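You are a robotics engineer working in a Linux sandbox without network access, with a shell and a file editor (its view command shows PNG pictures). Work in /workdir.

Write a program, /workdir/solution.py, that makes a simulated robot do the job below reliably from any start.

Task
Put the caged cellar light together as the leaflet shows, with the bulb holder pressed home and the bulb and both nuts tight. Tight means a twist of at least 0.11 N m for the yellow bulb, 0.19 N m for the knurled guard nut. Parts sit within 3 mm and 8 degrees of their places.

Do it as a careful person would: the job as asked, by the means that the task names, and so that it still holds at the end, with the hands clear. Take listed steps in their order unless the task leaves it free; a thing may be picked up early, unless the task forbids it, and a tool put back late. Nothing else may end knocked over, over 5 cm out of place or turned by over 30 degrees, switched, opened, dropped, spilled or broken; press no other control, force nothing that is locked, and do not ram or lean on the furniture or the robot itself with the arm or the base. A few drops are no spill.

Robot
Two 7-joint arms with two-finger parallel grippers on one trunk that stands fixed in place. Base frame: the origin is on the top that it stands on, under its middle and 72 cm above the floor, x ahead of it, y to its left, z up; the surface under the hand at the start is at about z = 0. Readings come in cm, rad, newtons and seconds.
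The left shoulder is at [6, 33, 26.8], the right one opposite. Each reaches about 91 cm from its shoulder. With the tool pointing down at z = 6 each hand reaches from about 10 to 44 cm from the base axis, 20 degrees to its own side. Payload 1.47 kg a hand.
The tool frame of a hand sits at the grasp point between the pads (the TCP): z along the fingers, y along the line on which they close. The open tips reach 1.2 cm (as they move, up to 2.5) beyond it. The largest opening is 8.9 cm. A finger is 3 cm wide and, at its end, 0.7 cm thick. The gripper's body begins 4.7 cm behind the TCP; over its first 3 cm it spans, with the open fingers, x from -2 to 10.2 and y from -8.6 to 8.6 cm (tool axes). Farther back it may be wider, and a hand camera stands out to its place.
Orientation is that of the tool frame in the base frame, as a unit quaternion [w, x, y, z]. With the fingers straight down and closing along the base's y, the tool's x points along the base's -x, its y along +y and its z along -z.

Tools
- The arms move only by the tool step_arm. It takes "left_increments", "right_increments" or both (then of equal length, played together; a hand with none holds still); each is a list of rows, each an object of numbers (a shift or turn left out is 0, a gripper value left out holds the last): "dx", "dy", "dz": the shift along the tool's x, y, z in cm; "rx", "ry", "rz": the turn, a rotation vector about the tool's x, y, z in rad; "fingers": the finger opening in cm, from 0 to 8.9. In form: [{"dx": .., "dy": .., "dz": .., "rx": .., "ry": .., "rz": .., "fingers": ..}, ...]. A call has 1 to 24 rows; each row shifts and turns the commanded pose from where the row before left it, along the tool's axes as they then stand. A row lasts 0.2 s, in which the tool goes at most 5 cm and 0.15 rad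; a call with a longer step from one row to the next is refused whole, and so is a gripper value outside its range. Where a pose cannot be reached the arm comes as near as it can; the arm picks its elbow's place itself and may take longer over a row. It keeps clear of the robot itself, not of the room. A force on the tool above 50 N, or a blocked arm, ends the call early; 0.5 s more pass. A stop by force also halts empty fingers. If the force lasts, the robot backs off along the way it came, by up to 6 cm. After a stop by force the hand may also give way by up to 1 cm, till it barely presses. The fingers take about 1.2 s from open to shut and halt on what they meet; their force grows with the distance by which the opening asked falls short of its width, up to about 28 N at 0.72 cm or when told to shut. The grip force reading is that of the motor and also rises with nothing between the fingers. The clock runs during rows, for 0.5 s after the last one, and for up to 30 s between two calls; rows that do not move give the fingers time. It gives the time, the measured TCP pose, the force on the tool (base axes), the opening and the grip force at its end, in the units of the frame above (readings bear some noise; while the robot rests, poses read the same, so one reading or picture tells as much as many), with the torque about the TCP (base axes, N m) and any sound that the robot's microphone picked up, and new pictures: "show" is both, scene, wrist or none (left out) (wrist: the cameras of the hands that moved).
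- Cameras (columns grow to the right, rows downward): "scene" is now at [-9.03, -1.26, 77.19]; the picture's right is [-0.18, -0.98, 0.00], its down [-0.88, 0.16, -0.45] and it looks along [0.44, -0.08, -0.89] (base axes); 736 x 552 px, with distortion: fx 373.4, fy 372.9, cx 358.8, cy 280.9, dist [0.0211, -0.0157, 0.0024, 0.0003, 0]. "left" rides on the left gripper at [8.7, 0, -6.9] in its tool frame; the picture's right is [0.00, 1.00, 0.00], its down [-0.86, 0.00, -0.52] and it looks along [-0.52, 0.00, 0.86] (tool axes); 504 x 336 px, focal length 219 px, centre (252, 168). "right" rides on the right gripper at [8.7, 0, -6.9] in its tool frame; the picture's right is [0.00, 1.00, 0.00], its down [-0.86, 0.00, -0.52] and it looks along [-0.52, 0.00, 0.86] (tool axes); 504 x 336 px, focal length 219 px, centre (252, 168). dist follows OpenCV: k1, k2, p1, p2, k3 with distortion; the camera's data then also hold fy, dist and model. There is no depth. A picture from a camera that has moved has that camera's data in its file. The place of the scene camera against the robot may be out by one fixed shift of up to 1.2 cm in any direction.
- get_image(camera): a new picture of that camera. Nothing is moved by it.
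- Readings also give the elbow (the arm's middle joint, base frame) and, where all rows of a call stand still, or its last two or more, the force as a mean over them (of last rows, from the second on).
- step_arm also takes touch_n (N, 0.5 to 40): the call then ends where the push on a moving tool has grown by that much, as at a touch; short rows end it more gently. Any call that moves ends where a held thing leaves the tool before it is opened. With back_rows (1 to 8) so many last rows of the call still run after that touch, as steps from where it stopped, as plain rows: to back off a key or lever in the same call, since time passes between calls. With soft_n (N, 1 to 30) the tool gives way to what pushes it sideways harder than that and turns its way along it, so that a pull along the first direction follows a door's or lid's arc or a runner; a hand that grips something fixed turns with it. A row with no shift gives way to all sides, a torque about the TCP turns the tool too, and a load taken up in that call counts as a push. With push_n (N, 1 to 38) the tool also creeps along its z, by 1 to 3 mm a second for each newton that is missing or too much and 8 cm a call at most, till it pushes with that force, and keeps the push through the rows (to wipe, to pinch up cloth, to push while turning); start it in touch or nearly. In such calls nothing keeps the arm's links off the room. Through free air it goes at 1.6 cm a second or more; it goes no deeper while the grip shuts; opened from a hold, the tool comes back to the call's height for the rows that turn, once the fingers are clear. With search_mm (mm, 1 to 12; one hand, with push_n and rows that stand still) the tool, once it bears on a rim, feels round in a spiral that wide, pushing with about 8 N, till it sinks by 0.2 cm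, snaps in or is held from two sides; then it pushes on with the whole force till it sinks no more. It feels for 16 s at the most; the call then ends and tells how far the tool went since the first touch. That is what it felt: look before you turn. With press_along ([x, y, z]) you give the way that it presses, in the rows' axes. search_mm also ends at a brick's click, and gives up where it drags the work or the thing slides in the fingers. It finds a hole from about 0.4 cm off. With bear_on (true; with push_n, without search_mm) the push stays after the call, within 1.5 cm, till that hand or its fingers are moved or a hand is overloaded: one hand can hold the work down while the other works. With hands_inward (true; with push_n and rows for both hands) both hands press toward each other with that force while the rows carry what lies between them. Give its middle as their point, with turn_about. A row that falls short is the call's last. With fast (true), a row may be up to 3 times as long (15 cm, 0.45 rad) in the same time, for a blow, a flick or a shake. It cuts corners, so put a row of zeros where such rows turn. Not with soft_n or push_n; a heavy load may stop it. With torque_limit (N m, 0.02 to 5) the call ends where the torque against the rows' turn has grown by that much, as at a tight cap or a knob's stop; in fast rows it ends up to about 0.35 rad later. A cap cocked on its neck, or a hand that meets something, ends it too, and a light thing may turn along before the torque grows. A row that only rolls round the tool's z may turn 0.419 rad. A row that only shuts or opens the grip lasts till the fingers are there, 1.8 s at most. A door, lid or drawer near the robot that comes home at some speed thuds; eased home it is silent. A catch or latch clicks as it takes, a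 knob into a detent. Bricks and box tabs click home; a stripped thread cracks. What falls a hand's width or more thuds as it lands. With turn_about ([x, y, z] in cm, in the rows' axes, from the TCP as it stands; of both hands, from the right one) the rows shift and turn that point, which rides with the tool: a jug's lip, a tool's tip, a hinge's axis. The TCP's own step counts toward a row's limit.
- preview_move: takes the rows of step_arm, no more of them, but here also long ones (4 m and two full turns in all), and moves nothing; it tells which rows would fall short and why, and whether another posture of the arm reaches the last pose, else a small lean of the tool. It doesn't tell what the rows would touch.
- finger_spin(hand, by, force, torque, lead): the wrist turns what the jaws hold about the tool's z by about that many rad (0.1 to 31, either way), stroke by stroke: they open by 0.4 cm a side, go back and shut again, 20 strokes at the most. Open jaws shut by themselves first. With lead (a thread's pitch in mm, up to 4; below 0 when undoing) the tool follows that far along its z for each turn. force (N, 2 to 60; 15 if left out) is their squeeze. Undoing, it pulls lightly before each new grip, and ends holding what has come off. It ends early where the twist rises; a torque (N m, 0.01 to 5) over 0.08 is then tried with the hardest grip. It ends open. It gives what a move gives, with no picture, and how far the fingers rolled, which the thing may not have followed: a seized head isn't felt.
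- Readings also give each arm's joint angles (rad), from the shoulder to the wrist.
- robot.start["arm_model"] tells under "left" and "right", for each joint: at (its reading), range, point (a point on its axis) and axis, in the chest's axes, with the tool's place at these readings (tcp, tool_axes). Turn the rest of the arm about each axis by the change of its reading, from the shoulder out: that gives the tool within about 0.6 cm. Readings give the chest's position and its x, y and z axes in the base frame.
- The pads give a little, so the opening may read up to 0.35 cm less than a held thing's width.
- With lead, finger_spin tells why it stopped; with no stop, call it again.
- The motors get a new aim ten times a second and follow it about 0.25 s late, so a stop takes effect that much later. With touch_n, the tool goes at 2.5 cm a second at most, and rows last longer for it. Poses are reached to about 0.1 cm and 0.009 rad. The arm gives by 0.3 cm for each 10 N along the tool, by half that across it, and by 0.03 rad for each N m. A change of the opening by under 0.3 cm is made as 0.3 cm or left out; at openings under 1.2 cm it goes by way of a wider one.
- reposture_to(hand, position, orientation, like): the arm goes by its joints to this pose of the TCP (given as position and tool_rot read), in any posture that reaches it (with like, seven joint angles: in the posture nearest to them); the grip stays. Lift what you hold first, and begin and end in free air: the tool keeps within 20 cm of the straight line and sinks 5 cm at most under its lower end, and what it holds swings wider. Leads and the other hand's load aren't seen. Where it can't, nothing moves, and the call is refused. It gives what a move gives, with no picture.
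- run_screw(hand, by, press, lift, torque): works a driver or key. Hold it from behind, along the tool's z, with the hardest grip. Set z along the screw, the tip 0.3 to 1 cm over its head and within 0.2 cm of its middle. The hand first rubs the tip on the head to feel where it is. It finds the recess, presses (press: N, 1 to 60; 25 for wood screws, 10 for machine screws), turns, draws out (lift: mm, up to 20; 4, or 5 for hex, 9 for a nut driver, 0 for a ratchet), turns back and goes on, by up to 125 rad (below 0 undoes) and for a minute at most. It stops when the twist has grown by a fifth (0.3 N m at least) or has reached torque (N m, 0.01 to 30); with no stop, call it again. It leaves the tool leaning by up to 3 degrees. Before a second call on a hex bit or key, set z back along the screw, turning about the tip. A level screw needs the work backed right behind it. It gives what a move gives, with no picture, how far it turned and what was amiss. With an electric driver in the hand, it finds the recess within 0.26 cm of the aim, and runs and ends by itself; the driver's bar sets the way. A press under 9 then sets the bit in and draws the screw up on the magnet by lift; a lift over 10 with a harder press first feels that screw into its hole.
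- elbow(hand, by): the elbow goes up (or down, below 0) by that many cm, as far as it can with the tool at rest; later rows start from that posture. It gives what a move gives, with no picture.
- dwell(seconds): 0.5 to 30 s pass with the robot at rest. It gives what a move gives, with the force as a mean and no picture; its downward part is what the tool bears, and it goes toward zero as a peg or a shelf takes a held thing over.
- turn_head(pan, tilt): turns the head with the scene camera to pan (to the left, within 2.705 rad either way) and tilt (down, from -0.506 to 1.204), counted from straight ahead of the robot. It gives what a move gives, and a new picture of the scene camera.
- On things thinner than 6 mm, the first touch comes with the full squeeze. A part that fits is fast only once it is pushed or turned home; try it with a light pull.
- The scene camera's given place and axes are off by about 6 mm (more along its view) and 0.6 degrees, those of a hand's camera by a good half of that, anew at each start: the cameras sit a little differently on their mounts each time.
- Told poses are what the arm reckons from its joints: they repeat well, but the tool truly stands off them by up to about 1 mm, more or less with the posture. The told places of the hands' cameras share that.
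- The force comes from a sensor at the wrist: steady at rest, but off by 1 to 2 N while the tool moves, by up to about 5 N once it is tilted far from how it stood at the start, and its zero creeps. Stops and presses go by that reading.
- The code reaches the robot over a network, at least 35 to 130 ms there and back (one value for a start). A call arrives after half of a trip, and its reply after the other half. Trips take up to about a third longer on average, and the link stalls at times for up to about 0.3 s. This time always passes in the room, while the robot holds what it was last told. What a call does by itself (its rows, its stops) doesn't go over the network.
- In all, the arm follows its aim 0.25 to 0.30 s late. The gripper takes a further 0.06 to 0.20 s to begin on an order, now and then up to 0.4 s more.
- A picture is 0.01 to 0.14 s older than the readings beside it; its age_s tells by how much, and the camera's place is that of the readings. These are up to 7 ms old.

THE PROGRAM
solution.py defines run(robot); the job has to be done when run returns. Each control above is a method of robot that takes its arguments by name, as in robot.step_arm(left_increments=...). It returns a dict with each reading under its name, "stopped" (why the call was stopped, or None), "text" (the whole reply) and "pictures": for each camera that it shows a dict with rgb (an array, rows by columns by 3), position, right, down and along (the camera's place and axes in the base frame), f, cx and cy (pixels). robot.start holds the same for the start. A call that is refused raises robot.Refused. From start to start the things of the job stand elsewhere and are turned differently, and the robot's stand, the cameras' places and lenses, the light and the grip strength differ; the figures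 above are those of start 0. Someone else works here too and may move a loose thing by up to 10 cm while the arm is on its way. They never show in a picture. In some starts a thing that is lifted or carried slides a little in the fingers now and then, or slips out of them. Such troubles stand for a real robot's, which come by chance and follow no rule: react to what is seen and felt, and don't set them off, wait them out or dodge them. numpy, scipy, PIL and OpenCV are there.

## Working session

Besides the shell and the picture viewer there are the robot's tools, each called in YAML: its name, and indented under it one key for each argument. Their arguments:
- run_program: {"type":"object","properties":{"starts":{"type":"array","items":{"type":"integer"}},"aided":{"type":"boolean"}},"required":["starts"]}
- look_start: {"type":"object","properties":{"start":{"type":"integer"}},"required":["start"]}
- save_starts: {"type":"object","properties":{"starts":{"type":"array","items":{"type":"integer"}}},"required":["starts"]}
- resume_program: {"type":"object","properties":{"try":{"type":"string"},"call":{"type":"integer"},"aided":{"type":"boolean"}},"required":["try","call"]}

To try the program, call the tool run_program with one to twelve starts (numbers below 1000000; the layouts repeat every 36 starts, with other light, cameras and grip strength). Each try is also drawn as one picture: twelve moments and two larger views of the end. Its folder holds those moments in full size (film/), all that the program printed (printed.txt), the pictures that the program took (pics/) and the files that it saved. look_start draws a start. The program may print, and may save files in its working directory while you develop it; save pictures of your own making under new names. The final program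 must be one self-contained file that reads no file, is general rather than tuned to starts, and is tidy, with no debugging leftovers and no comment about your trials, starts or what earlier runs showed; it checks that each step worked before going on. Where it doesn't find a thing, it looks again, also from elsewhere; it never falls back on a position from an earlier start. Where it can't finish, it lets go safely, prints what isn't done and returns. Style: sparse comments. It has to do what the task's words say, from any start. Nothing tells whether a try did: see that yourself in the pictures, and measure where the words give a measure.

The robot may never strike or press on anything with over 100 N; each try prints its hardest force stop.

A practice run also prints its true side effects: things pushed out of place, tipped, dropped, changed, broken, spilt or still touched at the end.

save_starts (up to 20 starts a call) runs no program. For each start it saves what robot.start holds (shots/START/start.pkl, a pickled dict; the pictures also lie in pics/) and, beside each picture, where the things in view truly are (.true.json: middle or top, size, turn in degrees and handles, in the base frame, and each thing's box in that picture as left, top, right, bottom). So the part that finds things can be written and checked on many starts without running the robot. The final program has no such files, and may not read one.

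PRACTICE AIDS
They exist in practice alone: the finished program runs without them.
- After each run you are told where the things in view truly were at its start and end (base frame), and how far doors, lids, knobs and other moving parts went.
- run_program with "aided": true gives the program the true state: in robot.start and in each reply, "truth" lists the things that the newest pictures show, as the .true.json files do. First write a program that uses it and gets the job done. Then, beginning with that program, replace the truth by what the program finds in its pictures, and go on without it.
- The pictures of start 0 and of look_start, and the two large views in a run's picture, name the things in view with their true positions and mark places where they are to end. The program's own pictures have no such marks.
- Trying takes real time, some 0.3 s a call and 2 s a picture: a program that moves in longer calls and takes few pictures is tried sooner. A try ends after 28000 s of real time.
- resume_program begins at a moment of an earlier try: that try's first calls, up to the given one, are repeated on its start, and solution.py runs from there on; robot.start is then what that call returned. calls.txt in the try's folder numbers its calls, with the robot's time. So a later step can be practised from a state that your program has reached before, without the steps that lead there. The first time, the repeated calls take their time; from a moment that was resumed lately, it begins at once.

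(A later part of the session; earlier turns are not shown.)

run_program:
  starts: [12,13,14,15,16,17,18,19,20,21,22,23]
  aided: true

```text
start 12: the program ran to its end; ended at 32 s after 20 calls; force stops 0; side effects: none; picture: runs/013_start12/film.png
truly, at the start (base frame, cm): copper collar middle [12.3, -23.6, 0.8], turned -171.0 degrees; globe gasket middle [21.2, 18.8, 2.3], turned -90.0 degrees; glass globe middle [12.4, 0.0, 5.6], turned 160.0 degrees; wire guard middle [38.3, 11.6, 7.5], turned 149.0 degrees; porcelain bulb holder middle [31.2, -21.0, 4.2], turned -90.0 degrees; yellow bulb middle [41.0, -31.0, 1.8], turned 6.0 degrees; knurled guard nut middle [39.9, -12.2, 0.8], turned 78.0 degrees; knurled guard nut middle [31.3, -37.2, 1.2], turned 180.0 degrees; cellar light leaflet middle [57.8, -3.1, 13.3], turned -90.0 degrees; light base middle [26.8, -6.0, 3.9], turned -90.0 degrees; light parts board middle [26.2, -6.0, 1.6], turned -90.0 degrees
truly, at the end (base frame, cm): copper collar middle [12.3, -23.6, 0.8], turned -171.0 degrees; globe gasket middle [21.2, 18.8, 2.3], turned -90.0 degrees; glass globe middle [12.4, 0.0, 5.6], turned 160.0 degrees; wire guard middle [39.9, 14.1, 7.3], turned 149.0 degrees; porcelain bulb holder middle [31.2, -21.0, 4.2], turned -90.0 degrees; yellow bulb middle [41.0, -31.0, 1.8], turned 6.0 degrees; knurled guard nut middle [39.9, -12.2, 0.8], turned 78.0 degrees; knurled guard nut middle [31.3, -37.2, 1.2], turned 180.0 degrees; light base middle [26.8, -6.0, 3.9], turned -90.0 degrees; light parts board middle [26.2, -6.0, 1.6], turned -90.0 degrees; cellar light leaflet middle [57.8, -3.1, 13.3], turned -90.0 degrees; slide carrier middle [32.0, 44.3, 3.3], turned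 0.0 degrees; projector lamp middle [29.8, 36.3, 4.6], turned -90.0 degrees; fan wheel middle [26.5, 45.3, 2.2], turned -90.0 degrees; lens barrel middle [39.7, 44.7, 3.6], turned -90.0 degrees; fan cap middle [20.5, 46.4, 1.6], turned -90.0 degrees

start 13: the program ran to its end; ended at 37 s after 18 calls; force stops 0; side effects: none; picture: runs/013_start13/film.png
truly, at the start (base frame, cm): copper collar middle [17.8, -18.9, 0.8], turned -53.0 degrees; globe gasket middle [26.2, 13.8, 2.3], turned -90.0 degrees; glass globe middle [16.9, 6.5, 5.6], turned 13.0 degrees; wire guard middle [42.6, 16.8, 7.3], turned -56.0 degrees; porcelain bulb holder middle [36.2, -26.0, 4.2], turned -90.0 degrees; yellow bulb middle [19.6, -34.9, 2.3], turned -128.0 degrees; knurled guard nut middle [44.0, -35.5, 0.8], turned 137.0 degrees; knurled guard nut middle [29.8, -40.0, 2.0], turned -36.0 degrees; light base middle [31.8, -11.0, 3.9], turned -90.0 degrees; cellar light leaflet middle [57.0, -17.3, 13.3], turned -90.0 degrees; light parts board middle [31.2, -11.0, 1.6], turned -90.0 degrees
truly, at the end (base frame, cm): copper collar middle [17.8, -18.9, 0.8], turned -53.0 degrees; globe gasket middle [26.2, 13.8, 2.3], turned -90.0 degrees; glass globe middle [16.9, 6.5, 5.6], turned 13.0 degrees; wire guard middle [42.6, 16.8, 7.3], turned -56.0 degrees; porcelain bulb holder middle [36.2, -26.0, 4.2], turned -90.0 degrees; yellow bulb middle [19.6, -34.9, 2.3], turned -128.0 degrees; knurled guard nut middle [44.0, -35.5, 0.8], turned 137.0 degrees; knurled guard nut middle [29.8, -40.0, 2.0], turned -36.0 degrees; light base middle [31.8, -11.0, 3.9], turned -90.0 degrees; light parts board middle [31.2, -11.0, 1.6], turned -90.0 degrees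; cellar light leaflet middle [57.0, -17.3, 13.3], turned -90.0 degrees; fan cap middle [25.5, 41.4, 1.6], turned -90.0 degrees; fan wheel middle [31.5, 40.3, 2.2], turned -90.0 degrees; slide carrier middle [37.0, 39.3, 3.3], turned 0.0 degrees; projector base middle [29.3, 61.7, 5.9], turned -90.0 degrees; projector lamp middle [34.8, 31.3, 4.6], turned -90.0 degrees

start 14: the program ran to its end; ended at 31 s after 20 calls; force stops 0; side effects: none; picture: runs/013_start14/film.png
truly, at the start (base frame, cm): copper collar middle [11.6, 7.8, 0.8], turned -47.0 degrees; globe gasket middle [21.2, 18.8, 2.3], turned -90.0 degrees; glass globe middle [12.7, -14.6, 5.6], turned -34.0 degrees; wire guard middle [35.6, 16.2, 7.7], turned 37.0 degrees; porcelain bulb holder middle [31.2, -21.0, 4.2], turned -90.0 degrees; yellow bulb middle [34.8, -35.2, 2.8], turned 5.0 degrees; knurled guard nut middle [22.5, -22.8, 2.0], turned -14.0 degrees; knurled guard nut middle [13.8, -0.5, 0.8], turned -39.0 degrees; cellar light leaflet middle [58.3, -4.3, 13.3], turned -90.0 degrees; light base middle [26.8, -6.0, 3.9], turned -90.0 degrees; light parts board middle [26.2, -6.0, 1.6], turned -90.0 degrees
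truly, at the end (base frame, cm): copper collar middle [11.6, 7.8, 0.8], turned -47.0 degrees; globe gasket middle [21.2, 18.8, 2.3], turned -90.0 degrees; glass globe middle [12.7, -14.6, 5.6], turned -34.0 degrees; wire guard middle [35.6, 16.2, 7.7], turned 37.0 degrees; porcelain bulb holder middle [31.2, -21.0, 4.2], turned -90.0 degrees; yellow bulb middle [34.8, -35.2, 2.8], turned 5.0 degrees; knurled guard nut middle [22.5, -22.8, 2.0], turned -14.0 degrees; knurled guard nut middle [13.8, -0.5, 0.8], turned -39.0 degrees; light base middle [26.8, -6.0, 3.9], turned -90.0 degrees; light parts board middle [26.2, -6.0, 1.6], turned -90.0 degrees; cellar light leaflet middle [58.3, -4.3, 13.3], turned -90.0 degrees; slide carrier middle [32.0, 44.3, 3.3], turned 0.0 degrees; projector lamp middle [29.8, 36.3, 4.6], turned -90.0 degrees; lens barrel middle [39.7, 44.7, 3.6], turned -90.0 degrees; fan wheel middle [26.5, 45.3, 2.2], turned -90.0 degrees; barrel holder middle [39.0, 36.3, 4.0], turned -90.0 degrees

start 15: the program ran to its end; ended at 36 s after 18 calls; force stops 0; side effects: none; picture: runs/013_start15/film.png
truly, at the start (base frame, cm): copper collar middle [26.2, -30.0, 2.0], turned 139.0 degrees; globe gasket middle [26.2, 13.8, 2.3], turned -90.0 degrees; glass globe middle [12.1, -11.7, 3.1], turned -80.0 degrees; wire guard middle [45.4, 2.6, 7.1], turned 94.0 degrees; porcelain bulb holder middle [36.2, -26.0, 4.2], turned -90.0 degrees; yellow bulb middle [42.4, -38.8, 2.5], turned 7.0 degrees; knurled guard nut middle [17.2, -31.7, 0.8], turned -123.0 degrees; knurled guard nut middle [44.1, -13.2, 0.8], turned -32.0 degrees; light base middle [31.8, -11.0, 3.9], turned -90.0 degrees; light parts board middle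 [31.2, -11.0, 1.6], turned -90.0 degrees; cellar light leaflet middle [60.9, -15.8, 13.3], turned -91.0 degrees; barrel holder middle [44.0, 31.3, 4.0], turned -90.0 degrees; projector lamp middle [34.8, 31.3, 4.6], turned -90.0 degrees
truly, at the end (base frame, cm): copper collar middle [26.2, -30.0, 2.0], turned 139.0 degrees; globe gasket middle [26.2, 13.8, 2.3], turned -90.0 degrees; glass globe middle [12.1, -11.7, 3.1], turned -80.0 degrees; wire guard middle [45.4, 2.6, 7.1], turned 94.0 degrees; porcelain bulb holder middle [36.2, -26.0, 4.2], turned -90.0 degrees; yellow bulb middle [42.4, -38.8, 2.5], turned 7.0 degrees; knurled guard nut middle [17.2, -31.7, 0.8], turned -123.0 degrees; knurled guard nut middle [44.1, -13.2, 0.8], turned -32.0 degrees; light base middle [31.8, -11.0, 3.9], turned -90.0 degrees; light parts board middle [31.2, -11.0, 1.6], turned -90.0 degrees; cellar light leaflet middle [60.9, -15.8, 13.3], turned -91.0 degrees; fan cap middle [25.5, 41.4, 1.6], turned -90.0 degrees; fan wheel middle [31.5, 40.3, 2.2], turned -90.0 degrees; slide carrier middle [37.0, 39.3, 3.3], turned 0.0 degrees; projector base middle [29.3, 61.7, 5.9], turned -90.0 degrees; projector lamp middle [34.8, 31.3, 4.6], turned -90.0 degrees

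start 16: the program ran to its end; ended at 42 s after 21 calls; force stops 0; side effects: none; picture: runs/013_start16/film.png
truly, at the start (base frame, cm): copper collar middle [14.1, -1.5, 1.4], turned 175.0 degrees; globe gasket middle [21.2, 18.8, 2.3], turned -90.0 degrees; glass globe middle [39.9, -4.4, 6.2], turned -150.0 degrees; wire guard middle [38.1, 12.9, 7.5], turned 41.0 degrees; porcelain bulb holder middle [31.2, -21.0, 4.2], turned -90.0 degrees; yellow bulb middle [16.5, -35.0, 2.8], turned -132.0 degrees; knurled guard nut middle [18.9, -18.3, 2.0], turned 119.0 degrees; knurled guard nut middle [40.9, -29.7, 0.8], turned 67.0 degrees; cellar light leaflet middle [57.6, -7.0, 13.3], turned -91.0 degrees; light base middle [26.8, -6.0, 3.9], turned -90.0 degrees; light parts board middle [26.2, -6.0, 1.6], turned -90.0 degrees; barrel holder middle [39.0, 36.3, 4.0], turned -90.0 degrees; projector lamp middle [29.8, 36.3, 4.6], turned -90.0 degrees; knurled hood nut middle [21.5, 35.0, 1.8], turned -90.0 degrees
truly, at the end (base frame, cm): copper collar middle [14.1, -1.5, 1.4], turned 175.0 degrees; globe gasket middle [21.2, 18.8, 2.3], turned -90.0 degrees; glass globe middle [39.9, -4.4, 6.2], turned -150.0 degrees; wire guard middle [38.1, 12.9, 7.5], turned 41.0 degrees; porcelain bulb holder middle [31.2, -21.0, 4.2], turned -90.0 degrees; yellow bulb middle [16.5, -35.0, 2.8], turned -132.0 degrees; knurled guard nut middle [18.9, -18.3, 2.0], turned 119.0 degrees; knurled guard nut middle [40.9, -29.7, 0.8], turned 67.0 degrees; light base middle [26.8, -6.0, 3.9], turned -90.0 degrees; light parts board middle [26.2, -6.0, 1.6], turned -90.0 degrees; cellar light leaflet middle [57.6, -7.0, 13.3], turned -91.0 degrees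; slide carrier middle [32.0, 44.3, 3.3], turned 0.0 degrees; projector lamp middle [29.8, 36.3, 4.6], turned -90.0 degrees; fan wheel middle [26.5, 45.3, 2.2], turned -90.0 degrees; lens barrel middle [39.7, 44.6, 3.6], turned -90.0 degrees; fan cap middle [20.5, 46.4, 1.6], turned -90.0 degrees

start 17: the program ran to its end; ended at 30 s after 19 calls; force stops 0; side effects: none; picture: runs/013_start17/film.png
truly, at the start (base frame, cm): copper collar middle [34.6, 6.3, 2.0], turned 144.0 degrees; globe gasket middle [26.2, 13.8, 2.3], turned -90.0 degrees; glass globe middle [12.3, 1.1, 3.1], turned 81.0 degrees; wire guard middle [40.3, 18.3, 7.4], turned 175.0 degrees; porcelain bulb holder middle [36.2, -26.0, 4.2], turned -90.0 degrees; yellow bulb middle [22.3, -8.6, 2.9], turned -29.0 degrees; knurled guard nut middle [25.9, -22.6, 2.0], turned 43.0 degrees; cellar light leaflet middle [56.7, -15.2, 13.3], turned -79.0 degrees; light base middle [31.8, -11.0, 3.9], turned -90.0 degrees; light parts board middle [31.2, -11.0, 1.6], turned -90.0 degrees; barrel holder middle [44.0, 31.3, 4.0], turned -90.0 degrees; projector lamp middle [34.8, 31.3, 4.6], turned -90.0 degrees; knurled hood nut middle [26.5, 30.0, 1.8], turned -90.0 degrees
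truly, at the end (base frame, cm): copper collar middle [34.6, 6.3, 2.0], turned 144.0 degrees; globe gasket middle [26.2, 13.8, 2.3], turned -90.0 degrees; glass globe middle [12.3, 1.1, 3.1], turned 81.0 degrees; wire guard middle [40.3, 18.3, 7.4], turned 175.0 degrees; porcelain bulb holder middle [36.2, -26.0, 4.2], turned -90.0 degrees; yellow bulb middle [22.3, -8.6, 2.9], turned -29.0 degrees; knurled guard nut middle [22.1, -38.0, 2.0], turned -166.0 degrees; knurled guard nut middle [25.9, -22.6, 2.0], turned 43.0 degrees; light base middle [31.8, -11.0, 3.9], turned -90.0 degrees; light parts board middle [31.2, -11.0, 1.6], turned -90.0 degrees; cellar light leaflet middle [56.7, -15.2, 13.3], turned -79.0 degrees; fan cap middle [25.5, 41.4, 1.6], turned -90.0 degrees; fan wheel middle [31.5, 40.3, 2.2], turned -90.0 degrees; slide carrier middle [37.0, 39.3, 3.3], turned 0.0 degrees; projector base middle [29.3, 61.7, 5.9], turned -90.0 degrees; projector lamp middle [34.8, 31.3, 4.6], turned -90.0 degrees

start 18: the program ran to its end; ended at 37 s after 18 calls; force stops 0; side effects: none; picture: runs/013_start18/film.png
truly, at the start (base frame, cm): copper collar middle [19.4, -11.6, 1.5], turned -148.0 degrees; globe gasket middle [26.2, 13.8, 2.3], turned -90.0 degrees; glass globe middle [12.2, -1.4, 3.1], turned 82.0 degrees; wire guard middle [40.8, 9.7, 7.7], turned -133.0 degrees; porcelain bulb holder middle [36.2, -26.0, 4.2], turned -90.0 degrees; yellow bulb middle [42.8, -40.1, 2.3], turned -46.0 degrees; knurled guard nut middle [22.0, -28.9, 2.0], turned -109.0 degrees; knurled guard nut middle [17.4, -21.6, 0.8], turned 163.0 degrees; light base middle [31.8, -11.0, 3.9], turned -90.0 degrees; light parts board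 middle [31.2, -11.0, 1.6], turned -90.0 degrees; cellar light leaflet middle [61.6, -18.5, 13.3], turned -89.0 degrees
truly, at the end (base frame, cm): copper collar middle [19.4, -11.6, 1.5], turned -148.0 degrees; globe gasket middle [26.2, 13.8, 2.3], turned -90.0 degrees; glass globe middle [12.2, -1.4, 3.1], turned 82.0 degrees; wire guard middle [40.8, 9.7, 7.7], turned -133.0 degrees; porcelain bulb holder middle [36.2, -26.0, 4.2], turned -90.0 degrees; yellow bulb middle [42.8, -40.1, 2.3], turned -46.0 degrees; knurled guard nut middle [22.0, -28.9, 2.0], turned -109.0 degrees; knurled guard nut middle [17.4, -21.6, 0.8], turned 163.0 degrees; light base middle [31.8, -11.0, 3.9], turned -90.0 degrees; light parts board middle [31.2, -11.0, 1.6], turned -90.0 degrees; cellar light leaflet middle [61.6, -18.5, 13.3], turned -89.0 degrees; fan cap middle [25.5, 41.4, 1.6], turned -90.0 degrees; fan wheel middle [31.5, 40.3, 2.2], turned -90.0 degrees; slide carrier middle [37.0, 39.3, 3.3], turned 0.0 degrees; projector base middle [29.3, 61.8, 5.9], turned -90.0 degrees; projector lamp middle [34.8, 31.3, 4.6], turned -90.0 degrees

start 19: the program ran to its end; ended at 36 s after 18 calls; force stops 0; side effects: none; picture: runs/013_start19/film.png
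truly, at the start (base frame, cm): copper collar middle [19.8, 2.6, 1.6], turned -72.0 degrees; globe gasket middle [26.2, 13.8, 2.3], turned -90.0 degrees; glass globe middle [17.1, -14.7, 6.1], turned 156.0 degrees; wire guard middle [44.6, 14.6, 7.2], turned 66.0 degrees; porcelain bulb holder middle [36.2, -26.0, 4.2], turned -90.0 degrees; yellow bulb middle [47.5, -10.6, 1.8], turned 75.0 degrees; knurled guard nut middle [16.5, -28.2, 0.8], turned -87.0 degrees; knurled guard nut middle [42.6, -41.8, 1.2], turned -118.0 degrees; cellar light leaflet middle [62.5, -5.1, 13.3], turned -91.0 degrees; light base middle [31.8, -11.0, 3.9], turned -90.0 degrees; light parts board middle [31.2, -11.0, 1.6], turned -90.0 degrees; barrel holder middle [44.0, 31.3, 4.0], turned -90.0 degrees
truly, at the end (base frame, cm): copper collar middle [19.8, 2.6, 1.6], turned -72.0 degrees; globe gasket middle [26.2, 13.8, 2.3], turned -90.0 degrees; glass globe middle [17.1, -14.7, 6.1], turned 156.0 degrees; wire guard middle [44.6, 14.6, 7.2], turned 66.0 degrees; porcelain bulb holder middle [36.2, -26.0, 4.2], turned -90.0 degrees; yellow bulb middle [47.5, -10.6, 1.8], turned 75.0 degrees; knurled guard nut middle [16.5, -28.2, 0.8], turned -87.0 degrees; knurled guard nut middle [42.6, -41.8, 1.2], turned -118.0 degrees; light base middle [31.8, -11.0, 3.9], turned -90.0 degrees; light parts board middle [31.2, -11.0, 1.6], turned -90.0 degrees; cellar light leaflet middle [62.5, -5.1, 13.3], turned -91.0 degrees; fan cap middle [25.5, 41.4, 1.6], turned -90.0 degrees; fan wheel middle [31.5, 40.3, 2.2], turned -90.0 degrees; projector base middle [29.3, 61.7, 5.9], turned -90.0 degrees; slide carrier middle [37.0, 39.3, 3.3], turned 0.0 degrees; projector lamp middle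 [34.8, 31.3, 4.6], turned -90.0 degrees

start 20: the program ran to its end; ended at 36 s after 18 calls; force stops 0; side effects: none; picture: runs/013_start20/film.png
truly, at the start (base frame, cm): copper collar middle [19.8, -31.7, 1.5], turned -14.0 degrees; globe gasket middle [26.2, 13.8, 2.3], turned -90.0 degrees; glass globe middle [17.4, -4.0, 5.6], turned -42.0 degrees; wire guard middle [37.2, 14.6, 7.7], turned 82.0 degrees; porcelain bulb holder middle [36.2, -26.0, 4.2], turned -90.0 degrees; yellow bulb middle [43.3, -3.5, 2.3], turned 12.0 degrees; knurled guard nut middle [45.1, -14.4, 0.8], turned 95.0 degrees; knurled guard nut middle [21.9, -14.6, 2.0], turned 126.0 degrees; light base middle [31.8, -11.0, 3.9], turned -90.0 degrees; light parts board middle [31.2, -11.0, 1.6], turned -90.0 degrees; cellar light leaflet middle [61.2, -14.5, 13.3], turned -93.0 degrees
truly, at the end (base frame, cm): copper collar middle [19.8, -31.7, 1.5], turned -14.0 degrees; globe gasket middle [26.2, 13.8, 2.3], turned -90.0 degrees; glass globe middle [17.4, -4.0, 5.6], turned -42.0 degrees; wire guard middle [37.2, 14.6, 7.7], turned 82.0 degrees; porcelain bulb holder middle [36.2, -26.0, 4.2], turned -90.0 degrees; yellow bulb middle [43.3, -3.5, 2.3], turned 12.0 degrees; knurled guard nut middle [45.1, -14.4, 0.8], turned 95.0 degrees; knurled guard nut middle [21.9, -14.6, 2.0], turned 126.0 degrees; light base middle [31.8, -11.0, 3.9], turned -90.0 degrees; light parts board middle [31.2, -11.0, 1.6], turned -90.0 degrees; cellar light leaflet middle [61.2, -14.5, 13.3], turned -93.0 degrees; fan cap middle [25.5, 41.4, 1.6], turned -90.0 degrees; fan wheel middle [31.5, 40.3, 2.2], turned -90.0 degrees; slide carrier middle [37.0,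 39.3, 3.3], turned 0.0 degrees; projector base middle [29.3, 61.8, 5.9], turned -90.0 degrees; projector lamp middle [34.8, 31.3, 4.6], turned -90.0 degrees

start 21: the program ran to its end; ended at 28 s after 18 calls; force stops 0; side effects: none; picture: runs/013_start21/film.png
truly, at the start (base frame, cm): copper collar middle [43.6, -23.5, 0.8], turned 114.0 degrees; globe gasket middle [26.2, 13.8, 2.3], turned -90.0 degrees; glass globe middle [16.4, -1.9, 5.6], turned 15.0 degrees; wire guard middle [36.0, 9.0, 7.7], turned -90.0 degrees; porcelain bulb holder middle [36.2, -26.0, 4.2], turned -90.0 degrees; yellow bulb middle [43.1, -37.7, 1.7], turned 40.0 degrees; knurled guard nut middle [22.6, -42.7, 0.8], turned -17.0 degrees; knurled guard nut middle [37.4, -40.5, 2.0], turned 155.0 degrees; light base middle [31.8, -11.0, 3.9], turned -90.0 degrees; light parts board middle [31.2, -11.0, 1.6], turned -90.0 degrees; cellar light leaflet middle [59.5, -6.8, 13.3], turned -90.0 degrees
truly, at the end (base frame, cm): copper collar middle [43.6, -23.5, 0.8], turned 114.0 degrees; globe gasket middle [26.2, 13.8, 2.3], turned -90.0 degrees; glass globe middle [16.4, -1.9, 5.6], turned 15.0 degrees; wire guard middle [36.0, 9.0, 7.7], turned -90.0 degrees; porcelain bulb holder middle [36.2, -26.0, 4.2], turned -90.0 degrees; yellow bulb middle [43.1, -37.7, 1.7], turned 40.0 degrees; knurled guard nut middle [22.6, -42.7, 0.8], turned -17.0 degrees; knurled guard nut middle [37.4, -40.5, 2.0], turned 155.0 degrees; light base middle [31.8, -11.0, 3.9], turned -90.0 degrees; light parts board middle [31.2, -11.0, 1.6], turned -90.0 degrees; cellar light leaflet middle [59.5, -6.8, 13.3], turned -90.0 degrees; fan cap middle [25.5, 41.4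, 1.6], turned -90.0 degrees; fan wheel middle [31.5, 40.3, 2.2], turned -90.0 degrees; slide carrier middle [37.0, 39.3, 3.3], turned 0.0 degrees; projector base middle [29.3, 61.7, 5.9], turned -90.0 degrees; projector lamp middle [34.8, 31.3, 4.6], turned -90.0 degrees

start 22: the program ran to its end; ended at 31 s after 20 calls; force stops 0; side effects: none; picture: runs/013_start22/film.png
truly, at the start (base frame, cm): copper collar middle [39.4, -28.2, 0.8], turned 90.0 degrees; globe gasket middle [21.2, 18.8, 2.3], turned -90.0 degrees; glass globe middle [8.0, 7.8, 3.1], turned -75.0 degrees; wire guard middle [37.7, 18.2, 7.6], turned -165.0 degrees; porcelain bulb holder middle [31.2, -21.0, 4.2], turned -90.0 degrees; yellow bulb middle [12.4, -7.0, 1.8], turned 101.0 degrees; knurled guard nut middle [34.2, -38.0, 0.8], turned -21.0 degrees; knurled guard nut middle [11.4, -18.2, 0.8], turned 26.0 degrees; light base middle [26.8, -6.0, 3.9], turned -90.0 degrees; light parts board middle [26.2, -6.0, 1.6], turned -90.0 degrees; cellar light leaflet middle [57.8, -5.6, 13.3], turned -88.0 degrees
truly, at the end (base frame, cm): copper collar middle [39.4, -28.2, 0.8], turned 90.0 degrees; globe gasket middle [21.2, 18.8, 2.3], turned -90.0 degrees; glass globe middle [8.0, 7.8, 3.1], turned -75.0 degrees; wire guard middle [37.7, 18.2, 7.6], turned -165.0 degrees; porcelain bulb holder middle [31.2, -21.0, 4.2], turned -90.0 degrees; yellow bulb middle [12.4, -7.0, 1.8], turned 101.0 degrees; knurled guard nut middle [34.2, -38.0, 0.8], turned -21.0 degrees; knurled guard nut middle [11.4, -18.2, 0.8], turned 26.0 degrees; light base middle [26.8, -6.0, 3.9], turned -90.0 degrees; light parts board middle [26.2, -6.0, 1.6], turned -90.0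 degrees; cellar light leaflet middle [57.8, -5.6, 13.3], turned -88.0 degrees; slide carrier middle [32.0, 44.3, 3.3], turned 0.0 degrees; projector lamp middle [29.8, 36.3, 4.6], turned -90.0 degrees; fan wheel middle [26.5, 45.3, 2.2], turned -90.0 degrees; lens barrel middle [39.7, 44.7, 3.6], turned -90.0 degrees; barrel holder middle [39.0, 36.3, 4.0], turned -90.0 degrees

start 23: the program ran to its end; ended at 37 s after 18 calls; force stops 0; side effects: none; picture: runs/013_start23/film.png
truly, at the start (base frame, cm): copper collar middle [36.8, -41.6, 1.8], turned 159.0 degrees; globe gasket middle [26.2, 13.8, 2.3], turned -90.0 degrees; glass globe middle [11.7, 0.7, 3.2], turned -70.0 degrees; wire guard middle [36.0, 9.0, 7.7], turned -90.0 degrees; porcelain bulb holder middle [36.2, -26.0, 4.2], turned -90.0 degrees; yellow bulb middle [12.3, -17.6, 1.8], turned 109.0 degrees; knurled guard nut middle [43.6, -25.7, 0.8], turned 36.0 degrees; knurled guard nut middle [42.3, -12.7, 1.0], turned -74.0 degrees; cellar light leaflet middle [62.4, -14.9, 13.3], turned -92.0 degrees; light base middle [31.8, -11.0, 3.9], turned -90.0 degrees; light parts board middle [31.2, -11.0, 1.6], turned -90.0 degrees; barrel holder middle [44.0, 31.3, 4.0], turned -90.0 degrees
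truly, at the end (base frame, cm): copper collar middle [36.8, -41.6, 1.8], turned 159.0 degrees; globe gasket middle [26.2, 13.8, 2.3], turned -90.0 degrees; glass globe middle [11.7, 0.7, 3.2], turned -70.0 degrees; wire guard middle [36.0, 9.0, 7.7], turned -90.0 degrees; porcelain bulb holder middle [36.2, -26.0, 4.2], turned -90.0 degrees; yellow bulb middle [12.3, -17.6, 1.8], turned 109.0 degrees; knurled guard nut middle [43.6, -25.7, 0.8], turned 36.0 degrees; knurled guard nut middle [42.3, -12.7, 1.0], turned -74.0 degrees; light base middle [31.8, -11.0, 3.9], turned -90.0 degrees; light parts board middle [31.2, -11.0, 1.6], turned -90.0 degrees; cellar light leaflet middle [62.4, -14.9, 13.3], turned -92.0 degrees; fan cap middle [25.5, 41.4, 1.6], turned -90.0 degrees; fan wheel middle [31.5, 40.3, 2.2], turned -90.0 degrees; slide carrier middle [37.0, 39.3, 3.3], turned 0.0 degrees; projector base middle [29.3, 61.7, 5.9], turned -90.0 degrees; projector lamp middle [34.8, 31.3, 4.6], turned -90.0 degrees
```

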